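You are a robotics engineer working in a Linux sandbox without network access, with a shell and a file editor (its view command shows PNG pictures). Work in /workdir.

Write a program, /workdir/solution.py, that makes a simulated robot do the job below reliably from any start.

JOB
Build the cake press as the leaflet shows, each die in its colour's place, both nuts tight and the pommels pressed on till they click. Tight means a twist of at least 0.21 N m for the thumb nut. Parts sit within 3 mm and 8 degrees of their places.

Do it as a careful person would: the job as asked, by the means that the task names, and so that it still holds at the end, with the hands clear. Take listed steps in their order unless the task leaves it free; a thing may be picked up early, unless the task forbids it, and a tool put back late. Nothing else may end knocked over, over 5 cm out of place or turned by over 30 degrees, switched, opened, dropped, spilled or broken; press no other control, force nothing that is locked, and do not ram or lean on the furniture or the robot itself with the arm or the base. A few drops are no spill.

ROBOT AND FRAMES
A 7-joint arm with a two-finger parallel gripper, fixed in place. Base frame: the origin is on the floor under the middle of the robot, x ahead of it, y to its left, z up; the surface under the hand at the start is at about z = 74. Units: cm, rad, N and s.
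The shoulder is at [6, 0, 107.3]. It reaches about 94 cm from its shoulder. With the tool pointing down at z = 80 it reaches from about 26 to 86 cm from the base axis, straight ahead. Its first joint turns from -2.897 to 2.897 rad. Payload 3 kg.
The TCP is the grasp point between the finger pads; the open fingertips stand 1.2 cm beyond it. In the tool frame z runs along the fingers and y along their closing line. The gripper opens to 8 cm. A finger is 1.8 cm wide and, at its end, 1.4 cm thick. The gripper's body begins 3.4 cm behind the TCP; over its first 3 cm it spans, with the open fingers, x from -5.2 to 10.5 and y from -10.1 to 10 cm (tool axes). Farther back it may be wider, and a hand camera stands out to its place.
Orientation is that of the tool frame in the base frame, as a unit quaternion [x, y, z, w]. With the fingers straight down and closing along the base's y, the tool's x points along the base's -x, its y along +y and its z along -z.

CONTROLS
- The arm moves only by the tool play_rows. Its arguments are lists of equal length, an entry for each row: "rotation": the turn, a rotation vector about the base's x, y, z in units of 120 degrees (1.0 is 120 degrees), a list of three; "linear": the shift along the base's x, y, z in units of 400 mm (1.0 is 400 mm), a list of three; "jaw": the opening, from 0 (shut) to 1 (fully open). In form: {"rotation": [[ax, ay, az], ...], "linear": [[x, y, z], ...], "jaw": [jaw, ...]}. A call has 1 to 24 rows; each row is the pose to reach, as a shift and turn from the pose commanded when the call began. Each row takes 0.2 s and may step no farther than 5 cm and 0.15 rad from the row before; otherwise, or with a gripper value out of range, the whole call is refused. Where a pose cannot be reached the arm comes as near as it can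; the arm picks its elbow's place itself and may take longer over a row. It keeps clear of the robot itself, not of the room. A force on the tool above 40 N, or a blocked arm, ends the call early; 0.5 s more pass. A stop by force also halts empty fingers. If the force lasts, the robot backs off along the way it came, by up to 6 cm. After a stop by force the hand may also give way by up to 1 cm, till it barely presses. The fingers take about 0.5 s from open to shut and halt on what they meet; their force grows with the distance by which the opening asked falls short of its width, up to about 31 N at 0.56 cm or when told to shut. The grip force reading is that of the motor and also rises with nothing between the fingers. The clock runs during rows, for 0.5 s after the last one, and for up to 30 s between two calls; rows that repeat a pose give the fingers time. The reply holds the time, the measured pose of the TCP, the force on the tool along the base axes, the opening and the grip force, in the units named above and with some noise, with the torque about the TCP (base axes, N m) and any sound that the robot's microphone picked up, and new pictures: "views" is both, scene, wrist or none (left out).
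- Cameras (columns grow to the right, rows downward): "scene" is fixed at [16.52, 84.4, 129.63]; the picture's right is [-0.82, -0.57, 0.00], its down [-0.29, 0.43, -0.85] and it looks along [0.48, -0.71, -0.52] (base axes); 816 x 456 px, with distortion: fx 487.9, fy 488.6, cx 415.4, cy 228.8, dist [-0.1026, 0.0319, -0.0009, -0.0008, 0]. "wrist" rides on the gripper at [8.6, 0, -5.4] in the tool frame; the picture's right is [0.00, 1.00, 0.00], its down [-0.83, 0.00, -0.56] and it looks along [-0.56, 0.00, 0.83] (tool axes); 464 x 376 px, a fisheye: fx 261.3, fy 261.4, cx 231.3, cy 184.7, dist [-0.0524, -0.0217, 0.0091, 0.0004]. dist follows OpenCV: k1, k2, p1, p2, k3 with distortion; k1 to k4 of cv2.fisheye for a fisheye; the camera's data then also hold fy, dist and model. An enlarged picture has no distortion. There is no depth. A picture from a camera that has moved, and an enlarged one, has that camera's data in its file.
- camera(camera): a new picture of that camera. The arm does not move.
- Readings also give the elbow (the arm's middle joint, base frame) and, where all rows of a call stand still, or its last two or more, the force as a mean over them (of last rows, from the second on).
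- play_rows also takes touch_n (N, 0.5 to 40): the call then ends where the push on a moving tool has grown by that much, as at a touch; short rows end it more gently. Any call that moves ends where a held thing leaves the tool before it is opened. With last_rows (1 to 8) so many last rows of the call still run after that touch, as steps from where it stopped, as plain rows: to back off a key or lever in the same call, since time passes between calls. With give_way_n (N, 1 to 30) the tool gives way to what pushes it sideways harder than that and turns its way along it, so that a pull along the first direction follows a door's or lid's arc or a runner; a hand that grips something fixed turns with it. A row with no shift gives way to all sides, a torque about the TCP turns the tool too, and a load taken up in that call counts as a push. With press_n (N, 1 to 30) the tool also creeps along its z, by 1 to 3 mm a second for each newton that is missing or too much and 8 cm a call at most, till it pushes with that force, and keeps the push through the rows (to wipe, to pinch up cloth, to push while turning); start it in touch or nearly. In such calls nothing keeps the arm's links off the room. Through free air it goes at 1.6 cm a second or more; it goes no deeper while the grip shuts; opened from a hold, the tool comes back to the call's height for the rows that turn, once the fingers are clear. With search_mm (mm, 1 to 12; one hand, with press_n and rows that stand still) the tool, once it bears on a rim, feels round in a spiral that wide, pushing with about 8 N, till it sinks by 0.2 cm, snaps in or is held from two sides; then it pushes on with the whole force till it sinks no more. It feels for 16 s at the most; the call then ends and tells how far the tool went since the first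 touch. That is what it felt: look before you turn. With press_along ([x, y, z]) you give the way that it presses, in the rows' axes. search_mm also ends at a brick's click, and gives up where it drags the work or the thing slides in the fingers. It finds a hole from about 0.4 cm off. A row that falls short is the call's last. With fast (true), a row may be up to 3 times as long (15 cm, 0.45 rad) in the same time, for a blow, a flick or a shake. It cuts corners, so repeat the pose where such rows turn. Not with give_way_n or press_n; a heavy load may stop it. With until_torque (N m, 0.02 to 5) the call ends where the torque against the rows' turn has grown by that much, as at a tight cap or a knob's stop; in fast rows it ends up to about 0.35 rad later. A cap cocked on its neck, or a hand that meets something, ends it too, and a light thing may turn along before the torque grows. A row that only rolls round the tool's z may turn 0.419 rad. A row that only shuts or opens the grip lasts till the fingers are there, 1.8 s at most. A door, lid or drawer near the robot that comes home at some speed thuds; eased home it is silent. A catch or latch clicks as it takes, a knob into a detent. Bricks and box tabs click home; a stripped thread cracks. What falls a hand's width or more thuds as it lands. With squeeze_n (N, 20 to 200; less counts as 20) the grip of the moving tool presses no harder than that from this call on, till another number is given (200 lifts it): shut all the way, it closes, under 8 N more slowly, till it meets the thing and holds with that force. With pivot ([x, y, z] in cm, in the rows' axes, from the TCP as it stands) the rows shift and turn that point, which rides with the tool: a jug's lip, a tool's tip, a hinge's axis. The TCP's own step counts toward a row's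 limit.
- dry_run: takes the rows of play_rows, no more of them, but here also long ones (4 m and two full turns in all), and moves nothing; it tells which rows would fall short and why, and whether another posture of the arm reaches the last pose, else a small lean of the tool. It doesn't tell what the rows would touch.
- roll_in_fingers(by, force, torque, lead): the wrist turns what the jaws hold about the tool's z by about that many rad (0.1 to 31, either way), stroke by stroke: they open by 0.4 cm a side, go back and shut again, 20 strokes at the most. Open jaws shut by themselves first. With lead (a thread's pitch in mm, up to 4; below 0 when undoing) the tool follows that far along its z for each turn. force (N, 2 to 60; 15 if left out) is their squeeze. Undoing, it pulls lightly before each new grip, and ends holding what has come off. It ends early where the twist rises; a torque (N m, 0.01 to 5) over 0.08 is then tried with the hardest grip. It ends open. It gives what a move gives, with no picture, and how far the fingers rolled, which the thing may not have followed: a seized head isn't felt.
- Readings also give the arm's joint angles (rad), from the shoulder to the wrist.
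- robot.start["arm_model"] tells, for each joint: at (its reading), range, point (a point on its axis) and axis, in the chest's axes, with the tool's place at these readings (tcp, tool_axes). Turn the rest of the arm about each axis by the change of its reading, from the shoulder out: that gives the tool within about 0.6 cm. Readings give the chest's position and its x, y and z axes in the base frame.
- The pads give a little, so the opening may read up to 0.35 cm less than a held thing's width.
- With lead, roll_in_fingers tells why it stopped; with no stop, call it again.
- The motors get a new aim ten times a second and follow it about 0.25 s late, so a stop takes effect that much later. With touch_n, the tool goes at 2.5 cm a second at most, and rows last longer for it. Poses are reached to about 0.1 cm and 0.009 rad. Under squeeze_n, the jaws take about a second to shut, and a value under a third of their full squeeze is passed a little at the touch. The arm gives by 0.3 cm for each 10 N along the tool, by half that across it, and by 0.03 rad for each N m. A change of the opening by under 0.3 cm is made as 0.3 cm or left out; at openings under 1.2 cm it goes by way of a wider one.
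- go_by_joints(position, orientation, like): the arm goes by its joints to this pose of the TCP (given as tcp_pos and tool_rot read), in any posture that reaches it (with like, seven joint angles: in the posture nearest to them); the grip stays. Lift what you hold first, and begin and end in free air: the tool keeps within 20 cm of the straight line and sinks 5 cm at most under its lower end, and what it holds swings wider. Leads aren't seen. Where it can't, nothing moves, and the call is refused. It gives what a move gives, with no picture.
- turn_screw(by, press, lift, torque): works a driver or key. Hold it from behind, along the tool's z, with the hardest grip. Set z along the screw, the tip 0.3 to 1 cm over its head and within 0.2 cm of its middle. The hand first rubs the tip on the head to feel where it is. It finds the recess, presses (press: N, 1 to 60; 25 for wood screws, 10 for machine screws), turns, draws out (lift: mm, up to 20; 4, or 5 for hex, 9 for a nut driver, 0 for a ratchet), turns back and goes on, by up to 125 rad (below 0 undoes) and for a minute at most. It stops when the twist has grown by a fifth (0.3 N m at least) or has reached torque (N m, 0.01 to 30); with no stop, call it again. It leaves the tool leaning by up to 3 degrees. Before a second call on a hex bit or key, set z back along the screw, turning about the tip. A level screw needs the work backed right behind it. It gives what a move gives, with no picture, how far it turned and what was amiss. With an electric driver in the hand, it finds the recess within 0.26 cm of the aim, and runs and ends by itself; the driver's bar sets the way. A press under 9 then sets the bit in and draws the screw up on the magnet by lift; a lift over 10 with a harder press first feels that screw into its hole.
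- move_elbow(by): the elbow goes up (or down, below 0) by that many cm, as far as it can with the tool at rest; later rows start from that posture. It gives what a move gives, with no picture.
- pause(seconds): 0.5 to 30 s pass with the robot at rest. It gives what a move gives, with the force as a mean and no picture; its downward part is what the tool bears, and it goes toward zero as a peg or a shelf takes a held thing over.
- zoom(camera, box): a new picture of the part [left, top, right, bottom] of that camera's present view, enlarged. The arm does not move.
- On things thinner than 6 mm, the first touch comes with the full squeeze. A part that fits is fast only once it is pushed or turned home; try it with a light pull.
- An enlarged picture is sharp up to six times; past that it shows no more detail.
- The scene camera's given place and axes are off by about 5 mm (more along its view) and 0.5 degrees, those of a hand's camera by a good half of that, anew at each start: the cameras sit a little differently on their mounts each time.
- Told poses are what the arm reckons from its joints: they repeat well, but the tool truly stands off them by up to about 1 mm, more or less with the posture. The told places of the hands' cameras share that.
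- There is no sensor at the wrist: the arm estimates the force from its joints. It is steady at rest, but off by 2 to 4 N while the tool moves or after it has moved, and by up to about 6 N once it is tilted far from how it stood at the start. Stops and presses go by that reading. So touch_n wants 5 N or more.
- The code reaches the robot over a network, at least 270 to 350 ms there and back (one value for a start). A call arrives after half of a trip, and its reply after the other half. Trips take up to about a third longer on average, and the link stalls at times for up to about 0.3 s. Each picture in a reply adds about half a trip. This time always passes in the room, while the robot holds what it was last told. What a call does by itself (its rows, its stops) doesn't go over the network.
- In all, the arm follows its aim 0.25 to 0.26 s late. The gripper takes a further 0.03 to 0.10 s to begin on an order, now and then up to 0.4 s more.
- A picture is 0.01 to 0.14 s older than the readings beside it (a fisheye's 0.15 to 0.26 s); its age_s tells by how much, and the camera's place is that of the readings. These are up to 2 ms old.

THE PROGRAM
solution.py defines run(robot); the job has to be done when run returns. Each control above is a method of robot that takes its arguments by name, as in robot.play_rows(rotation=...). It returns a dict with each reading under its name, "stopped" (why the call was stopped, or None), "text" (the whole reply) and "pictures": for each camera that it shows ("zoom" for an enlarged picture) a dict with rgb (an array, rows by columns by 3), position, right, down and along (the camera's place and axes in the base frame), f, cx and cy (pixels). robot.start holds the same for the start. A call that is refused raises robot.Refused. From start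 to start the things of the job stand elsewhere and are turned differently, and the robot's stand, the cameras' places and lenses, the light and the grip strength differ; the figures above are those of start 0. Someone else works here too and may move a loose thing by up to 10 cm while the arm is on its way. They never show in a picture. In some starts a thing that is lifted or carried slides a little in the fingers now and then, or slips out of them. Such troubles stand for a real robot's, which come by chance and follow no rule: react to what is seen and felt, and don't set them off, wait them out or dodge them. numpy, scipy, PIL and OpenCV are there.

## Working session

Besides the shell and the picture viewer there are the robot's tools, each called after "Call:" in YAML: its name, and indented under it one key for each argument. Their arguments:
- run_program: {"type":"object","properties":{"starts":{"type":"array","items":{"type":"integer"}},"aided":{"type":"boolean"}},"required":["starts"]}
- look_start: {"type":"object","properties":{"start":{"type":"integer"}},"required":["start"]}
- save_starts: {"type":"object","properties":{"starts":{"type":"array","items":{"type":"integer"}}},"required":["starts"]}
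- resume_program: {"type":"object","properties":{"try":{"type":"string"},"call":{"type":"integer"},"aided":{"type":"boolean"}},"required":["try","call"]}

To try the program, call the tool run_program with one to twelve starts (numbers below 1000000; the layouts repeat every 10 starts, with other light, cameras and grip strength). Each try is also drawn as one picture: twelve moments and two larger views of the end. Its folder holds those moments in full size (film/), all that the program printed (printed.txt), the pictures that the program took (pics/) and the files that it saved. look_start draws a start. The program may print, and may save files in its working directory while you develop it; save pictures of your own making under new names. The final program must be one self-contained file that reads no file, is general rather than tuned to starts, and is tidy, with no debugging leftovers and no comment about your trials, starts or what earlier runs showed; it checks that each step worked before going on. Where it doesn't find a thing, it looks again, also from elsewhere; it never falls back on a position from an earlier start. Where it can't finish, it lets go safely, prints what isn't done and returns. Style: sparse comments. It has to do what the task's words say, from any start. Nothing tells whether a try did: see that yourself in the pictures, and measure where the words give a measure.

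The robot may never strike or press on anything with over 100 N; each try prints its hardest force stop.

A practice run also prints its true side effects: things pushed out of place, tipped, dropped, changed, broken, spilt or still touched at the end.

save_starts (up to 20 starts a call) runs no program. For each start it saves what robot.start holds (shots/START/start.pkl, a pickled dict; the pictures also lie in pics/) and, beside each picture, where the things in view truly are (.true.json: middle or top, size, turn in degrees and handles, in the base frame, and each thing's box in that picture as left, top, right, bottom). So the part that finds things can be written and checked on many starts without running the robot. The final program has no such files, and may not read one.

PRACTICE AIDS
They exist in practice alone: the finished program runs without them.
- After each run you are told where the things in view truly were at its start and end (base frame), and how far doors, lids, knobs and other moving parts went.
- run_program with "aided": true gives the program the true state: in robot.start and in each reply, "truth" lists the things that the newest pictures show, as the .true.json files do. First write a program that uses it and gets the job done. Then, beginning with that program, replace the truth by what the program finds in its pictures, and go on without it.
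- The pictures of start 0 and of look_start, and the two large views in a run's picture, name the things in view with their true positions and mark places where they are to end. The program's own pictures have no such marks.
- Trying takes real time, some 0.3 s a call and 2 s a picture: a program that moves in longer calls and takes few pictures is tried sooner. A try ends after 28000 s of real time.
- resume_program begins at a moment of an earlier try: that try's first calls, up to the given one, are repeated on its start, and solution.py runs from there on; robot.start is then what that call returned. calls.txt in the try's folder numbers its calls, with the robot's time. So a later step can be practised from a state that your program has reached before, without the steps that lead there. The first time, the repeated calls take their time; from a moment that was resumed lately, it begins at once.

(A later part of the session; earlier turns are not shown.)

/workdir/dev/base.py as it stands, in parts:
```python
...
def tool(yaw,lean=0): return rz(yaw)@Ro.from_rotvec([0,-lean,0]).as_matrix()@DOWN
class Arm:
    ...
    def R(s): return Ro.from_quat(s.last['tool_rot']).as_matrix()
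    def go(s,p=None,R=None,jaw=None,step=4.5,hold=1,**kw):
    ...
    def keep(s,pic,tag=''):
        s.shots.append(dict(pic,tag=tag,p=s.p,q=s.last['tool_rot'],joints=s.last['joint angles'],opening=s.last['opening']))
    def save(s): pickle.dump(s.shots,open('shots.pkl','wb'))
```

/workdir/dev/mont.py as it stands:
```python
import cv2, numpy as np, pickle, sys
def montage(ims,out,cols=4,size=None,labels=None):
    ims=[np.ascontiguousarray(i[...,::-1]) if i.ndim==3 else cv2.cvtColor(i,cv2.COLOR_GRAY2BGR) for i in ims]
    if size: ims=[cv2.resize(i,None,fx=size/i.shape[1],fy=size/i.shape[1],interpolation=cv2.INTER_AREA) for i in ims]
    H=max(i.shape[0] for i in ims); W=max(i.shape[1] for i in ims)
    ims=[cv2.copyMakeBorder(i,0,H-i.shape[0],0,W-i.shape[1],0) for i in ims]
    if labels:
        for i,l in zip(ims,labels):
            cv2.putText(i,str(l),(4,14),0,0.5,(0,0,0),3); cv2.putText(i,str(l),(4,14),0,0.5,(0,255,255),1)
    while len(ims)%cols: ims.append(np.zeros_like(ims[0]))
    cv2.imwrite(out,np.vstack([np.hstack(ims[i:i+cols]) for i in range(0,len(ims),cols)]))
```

View /tmp/m0.png

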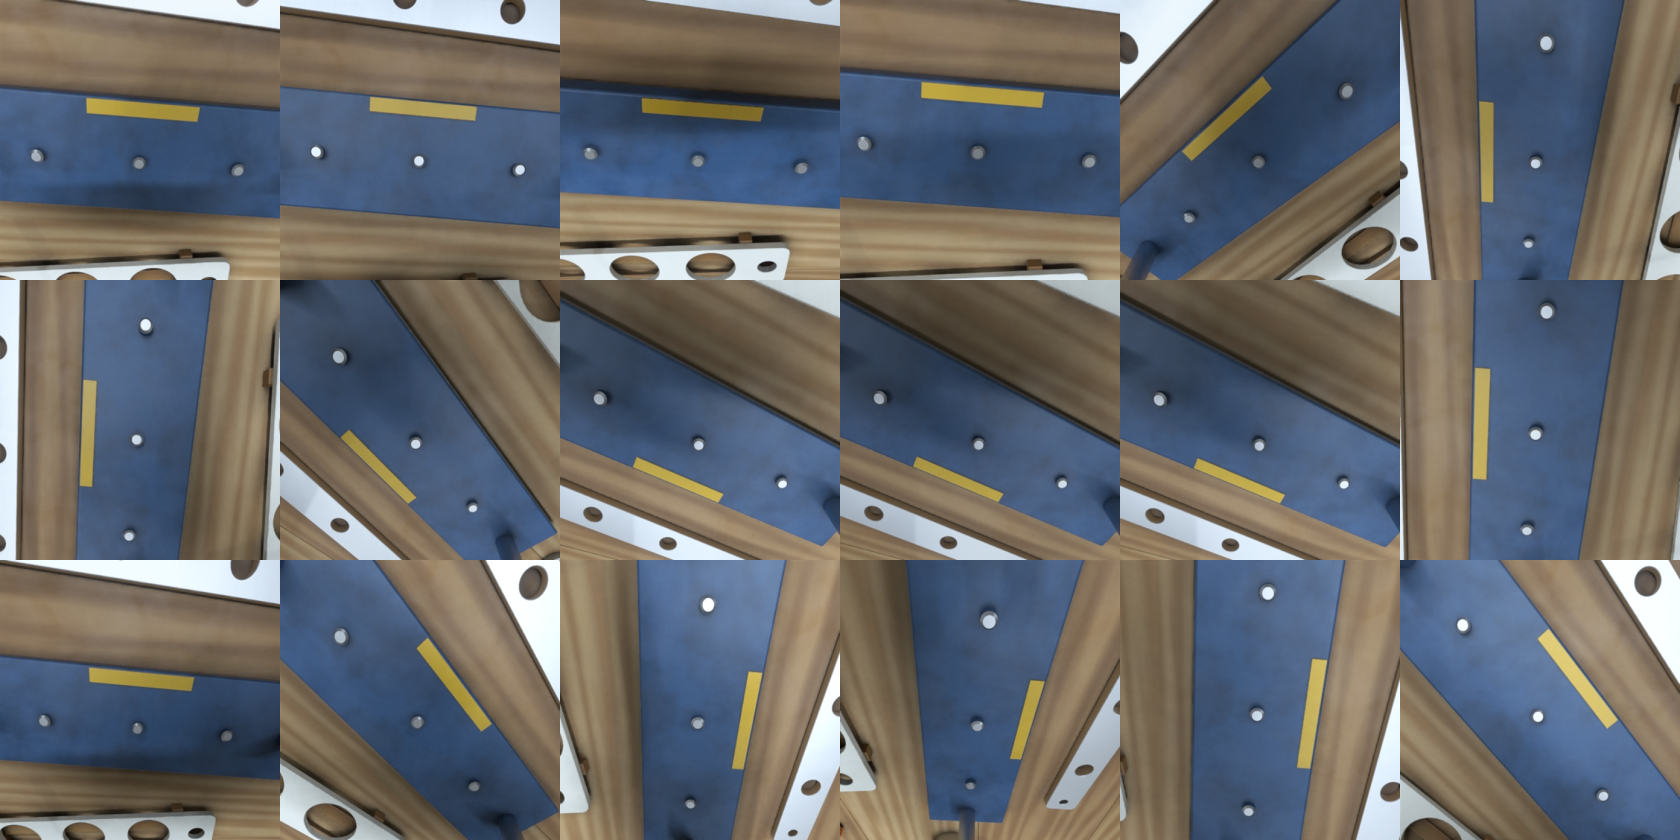

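View /tmp/m1.png

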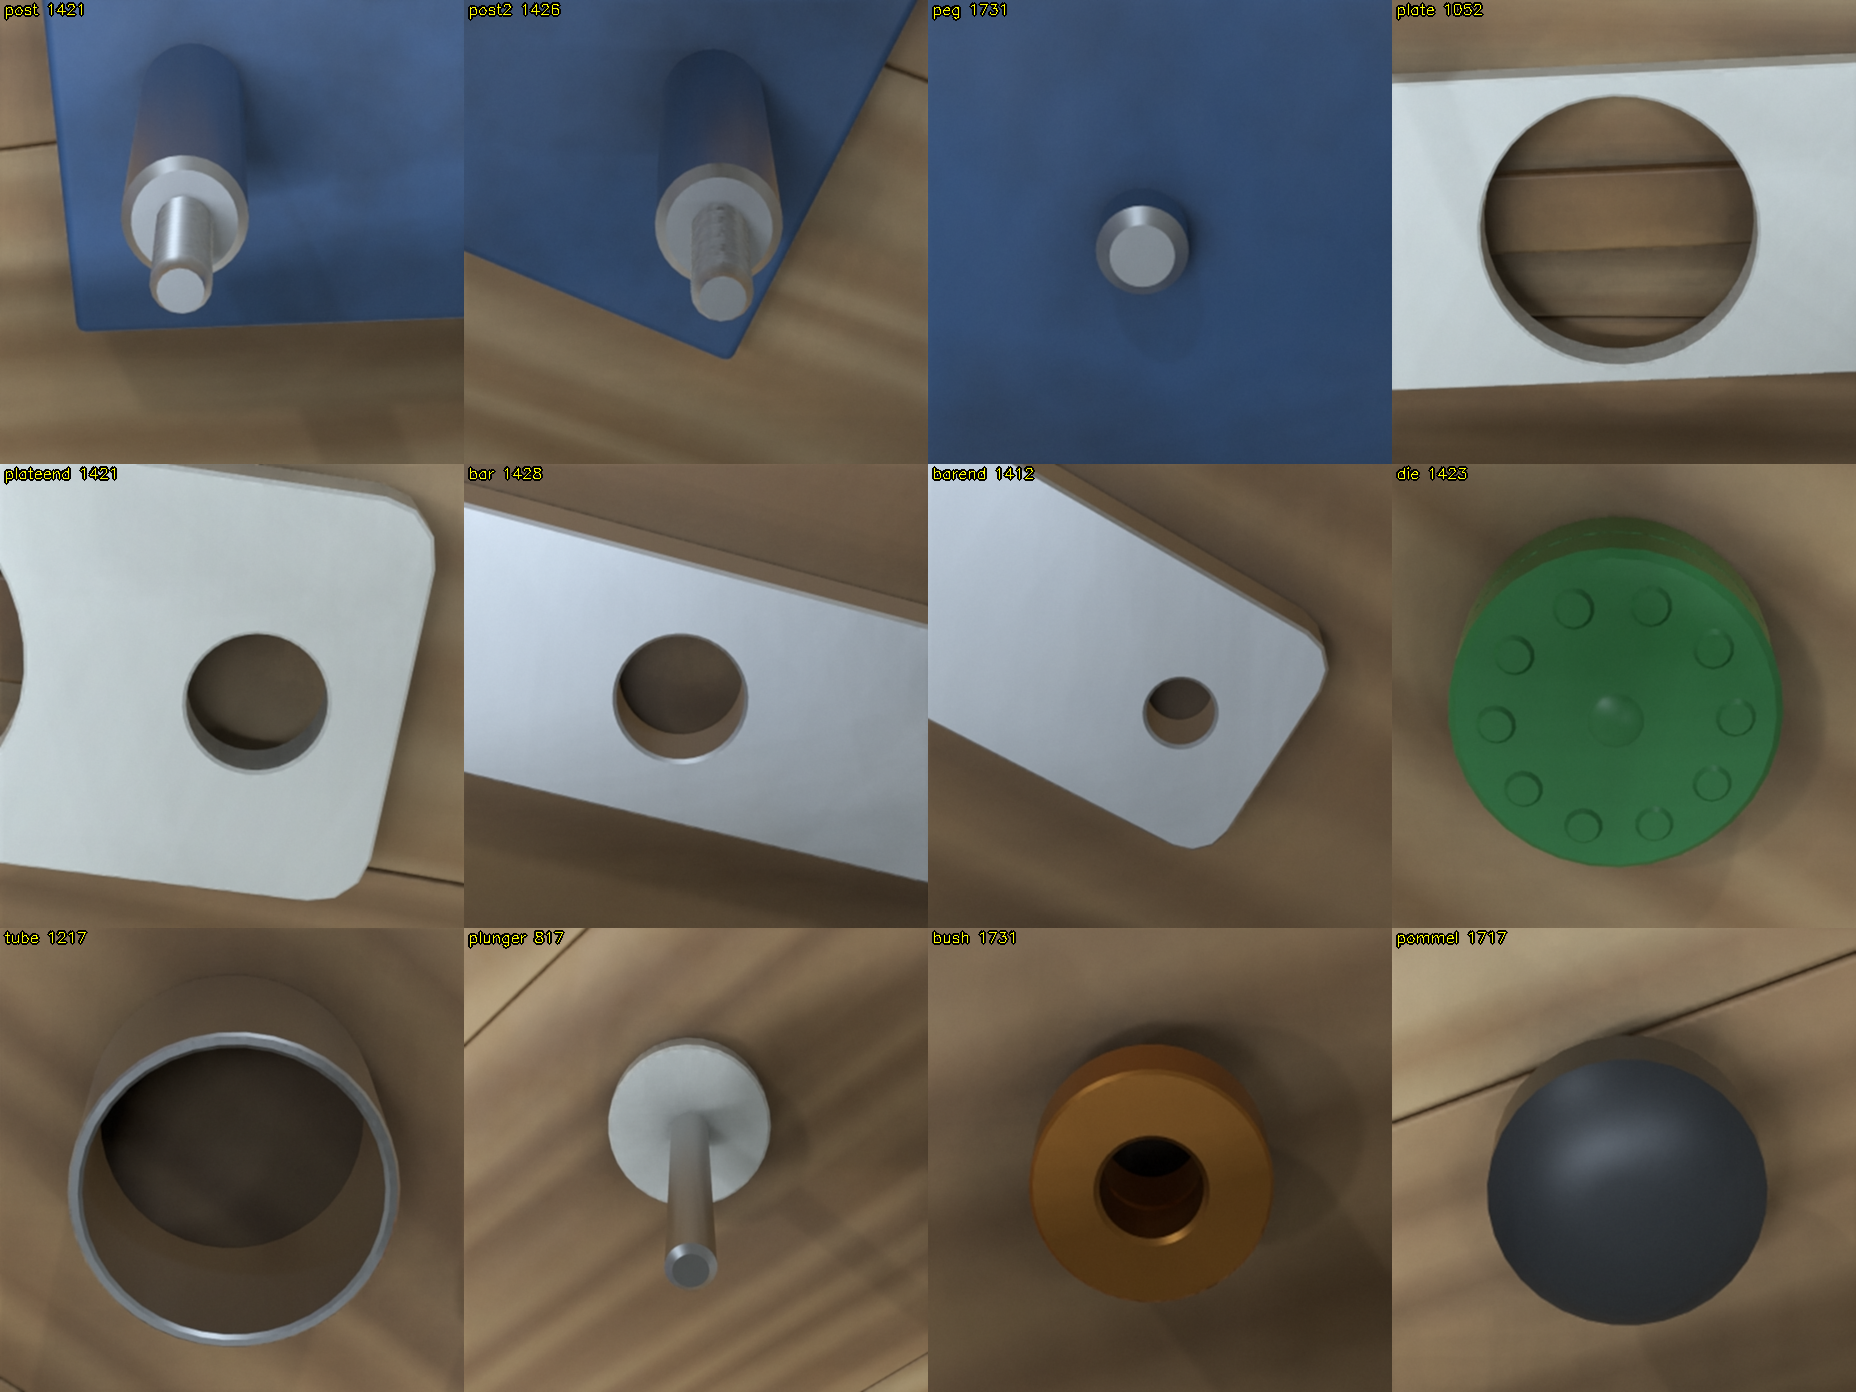

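```bash
cd /workdir/dev && cat > cal1.py <<'E'
import pickle, numpy as np, cv2
from scipy.spatial.transform import Rotation as Ro
from scipy.optimize import least_squares
from scipy.ndimage import map_coordinates, gaussian_filter
S=pickle.load(open('../runs/004_start0/shots.pkl','rb'))[:18]
def corners(s):
    im=s['rgb'].astype(np.float32); y=(im[...,0]+im[...,1])/2-im[...,2]
    g=im[...,1]-im[...,2]
    m=((y>70)&(im[...,1]>0.8*im[...,0])&(im[...,2]<0.6*im[...,1])).astype(np.uint8)
    n,l,st,c=cv2.connectedComponentsWithStats(m); k=1+np.argmax(st[1:,4])
    cn=max(cv2.findContours((l==k).astype(np.uint8),0,1)[0],key=len)
    for e in (2,3,4,6,8):
        q=cv2.approxPolyDP(cv2.convexHull(cn),e,True).reshape(-1,2).astype(float)
        if len(q)==4: break
    f=gaussian_filter(im[...,0]*0.4+im[...,1]*0.6,0.7)
    L=[]
    for i in range(4):
        a,b=q[i],q[(i+1)%4]; t=(b-a)/np.linalg.norm(b-a); nn=np.array([t[1],-t[0]])
        P=a+np.linspace(0.15,0.85,30)[:,None]*(b-a); d=np.arange(-4,4.01,0.25)
        Q=P[:,None]+d[None,:,None]*nn
        v=map_coordinates(f,[Q[...,1],Q[...,0]],order=3); gr=np.abs(np.gradient(v,axis=1))
        w=np.maximum(gr-0.5*gr.max(1,keepdims=True),0); e=P+((w*d).sum(1)/w.sum(1))[:,None]*nn
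        c=e.mean(0); n2=np.linalg.svd(e-c)[2][1]; L.append([*n2,-n2@c])
    C=[np.cross(L[i-1],L[i]) for i in range(4)]; return np.array([c[:2]/c[2] for c in C])
def model(x):
    cx,cy,z,a,L,W=x
    e=np.array([np.cos(a),np.sin(a),0]); n=np.array([-e[1],e[0],0])
    return np.array([[cx,cy,z]+i*L/2*e+j*W/2*n for i,j in((1,1),(1,-1),(-1,-1),(-1,1))])
def proj(s,P,m,mode):
    A=np.array([s['right'],s['down'],s['along']]).T; A=Ro.from_matrix(A).as_matrix(); o=s['position']
    if mode=='tcp':
        M=np.array([[0,1,0],[-0.8270,0,-0.5622],[-0.5622,0,0.8270]]).T
        o=s['p']+A@M.T@np.array([8.62,0,-5.31])
    o=o+A@m[:3]; A=A@Ro.from_rotvec(m[3:6]).as_matrix()
    c=(P-o)@A; return c[:,:2]/c[:,2:]*s['f']+[s['cx']+m[6],s['cy']+m[7]]
x0=np.array([55.6,6.8,75.6,np.radians(-95),7,1])
U=[]
for s in S:
    c=corners(s); u=proj(s,model(x0),np.zeros(8),'cam')
    u+=c.mean(0)-u.mean(0)
    U.append(c[[np.argmin(np.linalg.norm(c-k,axis=1)) for k in u]])
for mode in('cam','tcp'):
  for use in (range(18),[0,1,2,3,4,5,6],[11,12,13,14,15,16,17],[0,3,5,14,16,1]):
    def res(v): return np.concatenate([(proj(S[i],model(v[:6]),np.r_[v[6:12],0,0],mode)-U[i]).ravel()*24/S[i]['f'] for i in use])
    r=least_squares(res,np.r_[x0,np.zeros(6)])
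    print(mode,np.round(r.x[:6],3),np.round(r.x[6:9],3),np.round(np.degrees(r.x[9:]),3),'rms mm',np.round(10*np.sqrt(np.mean(r.fun**2)),3))
    if len(use)==18: print(np.round(10*r.fun.reshape(18,4,2).mean(1).T,2))
E
python3 cal1.py
```

```text
cam [55.544  6.439 74.575 -1.595  7.702  0.954] [ 0.09  -0.878  1.452] [-0.197  0.965 -3.895] rms mm 2.967
[[-1.46  1.61 -0.84 -0.7  -1.4   0.34 -1.95  1.1   0.43  0.53  0.37  0.46
  -0.15  0.07  0.42  1.32  0.41 -0.22]
 [-0.12  3.6  -2.42  0.02  1.23  1.67 -7.92  1.24  0.62  0.65  0.46  0.2
   0.43  0.46  0.51 -2.47 -0.3   2.25]]
cam [55.042  6.415 74.332 -1.631  8.156  0.985] [-0.038  0.099 -0.262] [ 1.383  0.369 -2.114] rms mm 4.195
cam [55.534  6.666 75.567 -1.642  7.931  0.997] [ 0.067 -0.16   0.496] [ 0.01   0.411 -0.988] rms mm 0.749
cam [55.408  6.436 75.245 -1.581  8.114  1.008] [ 0.168  0.026 -0.073] [ 0.3    1.131 -4.733] rms mm 1.492
tcp [55.543  6.551 74.659 -1.597  7.73   0.958] [ 0.042 -0.799  1.304] [-0.187  0.975 -3.736] rms mm 2.986
[[-1.41  1.56 -0.93 -0.5  -1.34  0.46 -2.13  1.16  0.23  0.34  0.55  0.38
  -0.26  0.08  0.4   1.65  0.32 -0.24]
 [ 0.03  3.69 -2.32  0.28  1.1   1.82 -8.09  1.21  0.6   0.69  0.5   0.04
   0.48  0.43  0.56 -2.68 -0.25  2.04]]
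tcp [55.034  6.575 74.406 -1.646  8.188  0.989] [-0.142  0.148 -0.437] [ 1.305  0.314 -1.241] rms mm 4.21
tcp [55.561  6.787 75.698 -1.645  7.923  0.996] [ 0.035 -0.057  0.43 ] [ 0.079  0.37  -0.792] rms mm 0.759
tcp [55.387  6.526 75.309 -1.577  8.164  1.014] [ 0.105  0.103 -0.275] [ 0.273  1.267 -4.914] rms mm 1.473
```

```bash
cd /workdir/dev && cat >> cal1.py <<'E'
from mont import montage
ims=[]
for s,u in zip(S,U):
    im=s['rgb'].copy()
    for k,p in enumerate(u): cv2.circle(im,tuple(np.round(p).astype(int)),3,(255,0,0),-1); cv2.putText(im,str(k),tuple(np.round(p).astype(int)),0,0.6,(255,255,255),1)
    for p in proj(s,model(np.array([55.6,6.8,75.6,np.radians(-95),8,1])),np.zeros(8),'cam'): cv2.circle(im,tuple(np.round(p).astype(int)),2,(0,255,0),-1)
    ims.append(im)
montage(ims,'/tmp/m0.png',6,300)
E
python3 cal1.py >/dev/null
```

```text
(no output)
```

View /tmp/m0.png

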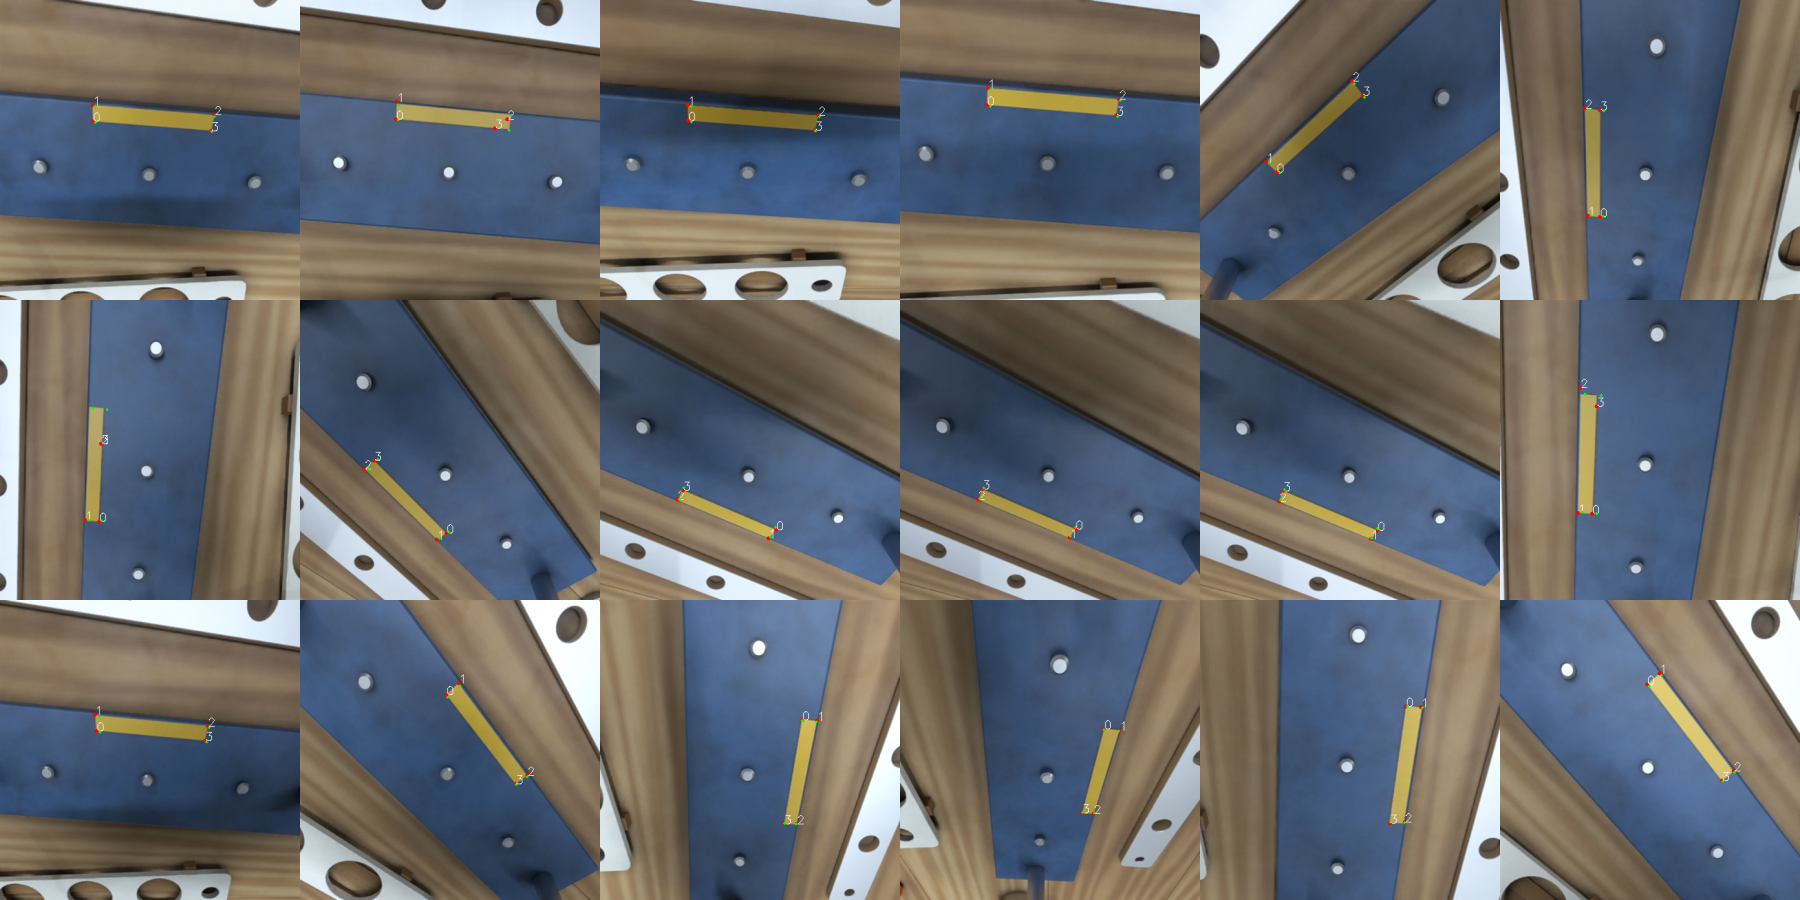

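```bash
cd /workdir/dev && cat > cal2.py <<'E'
import pickle, numpy as np, cv2, sys
from scipy.spatial.transform import Rotation as Ro
from scipy.optimize import least_squares
from scipy.ndimage import map_coordinates, gaussian_filter
S=pickle.load(open(sys.argv[1],'rb'))[:18]
def model(x):
    cx,cy,z,a,L,W=x
    e=np.array([np.cos(a),np.sin(a),0]); n=np.array([-e[1],e[0],0]); c=np.array([cx,cy,z])
    P=[];N=[]
    for s in(1,-1):
        for t in np.linspace(-.46,.46,16): P.append(c+t*L*e+s*W/2*n);N.append(s*n)
        for t in np.linspace(-.3,.3,8): P.append(c+s*L/2*e+t*W*n);N.append(s*e)
    return np.array(P),np.array(N)
def proj(s,P,m,mode):
    A=np.array([s['right'],s['down'],s['along']]).T; A=Ro.from_matrix(A).as_matrix(); o=s['position']
    if mode=='tcp':
        M=np.array([[0,1,0],[-0.8270,0,-0.5622],[-0.5622,0,0.8270]]).T
        o=s['p']+A@M.T@np.array([8.62,0,-5.31])
    o=o+A@m[:3]; A=A@Ro.from_rotvec(m[3:6]).as_matrix()
    c=(P-o)@A; return c[:,:2]/c[:,2:]*s['f']+[s['cx']+m[6],s['cy']+m[7]]
def edges(s,P,N,m,rng):
    u=proj(s,P,m,'cam'); T=np.cross(N,[0,0,1]); t=proj(s,P+.01*T,m,'cam')-u; n=np.c_[t[:,1],-t[:,0]]; n/=np.linalg.norm(n,axis=1)[:,None]
    n*=np.sign(((proj(s,P+.01*N,m,'cam')-u)*n).sum(1))[:,None]
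    im=s['rgb'].astype(np.float32); f=gaussian_filter(im[...,0]*0.4+im[...,1]*0.6,0.8)
    d=np.arange(-rng,rng+.01,0.25); Q=u[:,None]+d[None,:,None]*n[:,None]
    g=-np.gradient(map_coordinates(f,[Q[...,1],Q[...,0]],order=3),axis=1)
    w=np.maximum(g-0.6*g.max(1,keepdims=True),0)
    return u+((w*d).sum(1)/w.sum(1))[:,None]*n,n
v=np.r_[55.6,6.8,75.6,np.radians(-95),8,1,np.zeros(6)]
for it,rng in enumerate((10,5,3)):
    P,N=model(v[:6]); E=[edges(s,P,N,np.r_[v[6:],0,0],rng) for s in S]
    def res(v,mode,use):
        P=model(v[:6])[0]
        return np.concatenate([((proj(S[i],P,np.r_[v[6:],0,0],mode)-E[i][0])*E[i][1]).sum(1)*24/S[i]['f'] for i in use])
    v=least_squares(res,v,args=('cam',range(18)),loss='soft_l1',f_scale=.02).x
for mode in('cam','tcp'):
  for use in (range(18),[0,1,2,3,4,5,6],[11,12,13,14,15,16,17],[0,3,5,14,16,1]):
    r=least_squares(res,v,args=(mode,use))
    print(mode,np.round(r.x[:6],3),np.round(r.x[6:9],3),np.round(np.degrees(r.x[9:]),3),'rms mm',np.round(10*np.sqrt(np.mean(r.fun**2)),3))
    if len(use)==18:
        F=r.fun.reshape(18,-1); print(np.round(10*np.array([F[:,:16].mean(1)-F[:,24:40].mean(1),F[:,16:24].mean(1)-F[:,40:].mean(1)])/2,2))
E
python3 cal2.py ../runs/004_start0/shots.pkl
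```

```text
cam [55.501  6.713 75.59  -1.639  8.08   1.011] [ 0.061 -0.028  0.141] [ 0.045  0.366 -0.964] rms mm 0.318
[[-0.23 -0.32 -0.17  0.03 -0.13  0.37  0.26  0.29  0.07 -0.13 -0.19  0.27
   0.09  0.05  0.06 -0.1  -0.11 -0.08]
 [ 0.62  0.82  0.17  0.23  0.48  0.16  0.53  0.3  -0.59 -0.44 -0.59  0.14
  -0.85 -0.45 -0.15 -0.09  0.06 -0.2 ]]
cam [55.508  6.8   75.583 -1.643  8.059  1.013] [ 0.01  -0.146  0.2  ] [-0.111  0.457 -0.667] rms mm 0.125
cam [55.507  6.737 75.558 -1.652  7.999  1.006] [ 0.108 -0.155  0.355] [-0.071  0.183 -0.338] rms mm 0.112
cam [55.562  7.095 75.511 -1.728  8.042  1.008] [ 0.008 -0.162  0.333] [-0.073 -0.741  4.136] rms mm 0.165
tcp [55.508  6.826 75.672 -1.642  8.095  1.014] [0.016 0.033 0.031] [ 0.035  0.366 -0.802] rms mm 0.322
[[-0.12 -0.22 -0.1   0.22 -0.21  0.5   0.06  0.38  0.01 -0.22 -0.12  0.22
   0.13  0.01  0.06 -0.33 -0.02 -0.19]
 [ 0.57  0.86  0.23 -0.01  0.35  0.27  0.4   0.28 -0.79 -0.59 -0.44 -0.06
  -0.73 -0.41 -0.17  0.2   0.04 -0.01]]
tcp [55.531  6.94  75.661 -1.655  8.04   1.01 ] [-0.091 -0.152  0.183] [-0.237  0.438  0.071] rms mm 0.143
tcp [55.532  6.892 75.682 -1.663  7.999  1.007] [ 0.078 -0.054  0.278] [-0.004  0.031  0.323] rms mm 0.137
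tcp [55.53   7.18  75.584 -1.721  8.107  1.016] [-0.047 -0.071  0.079] [-0.094 -0.583  3.796] rms mm 0.19
```

```bash
cd /workdir && cat dev/base.py > solution.py; cat >> solution.py <<'E'
CAM=np.array([8.62,0,-5.3])
def run(robot):
    a=Arm(robot)
    T={t['name']:t for t in robot.start['truth']}
    c=T['press base']['centre']; az0=np.arctan2(c[1],c[0]-6)
    a.go([a.p[0],a.p[1],112])
    for rc,h,azs,lean in ((27,45,(-50,0,50),-10),(58,45,(56,28,0,-28,-56),-10)):
        for d in azs:
            az=az0+np.radians(d); R=tool(az,np.radians(lean))
            cam=np.array([6+rc*np.cos(az),rc*np.sin(az),74+h]); p=cam-R@CAM
            a.go(p,R,hold=2)
            r=robot.zoom(camera='wrist',box=[110,8,354,252]); a.keep(r['pictures']['zoom'],'s')
            if abs(a.p-p).max()>0.5: print(a.last['text'])
    az=az0; R=tool(az,np.radians(15)); a.go([6+55*np.cos(az),55*np.sin(az),108],R,hold=2)
    r=robot.zoom(camera='wrist',box=[100,30,364,294]); a.keep(r['pictures']['zoom'],'leaf')
    a.save()
E
```

```text
(no output)
```

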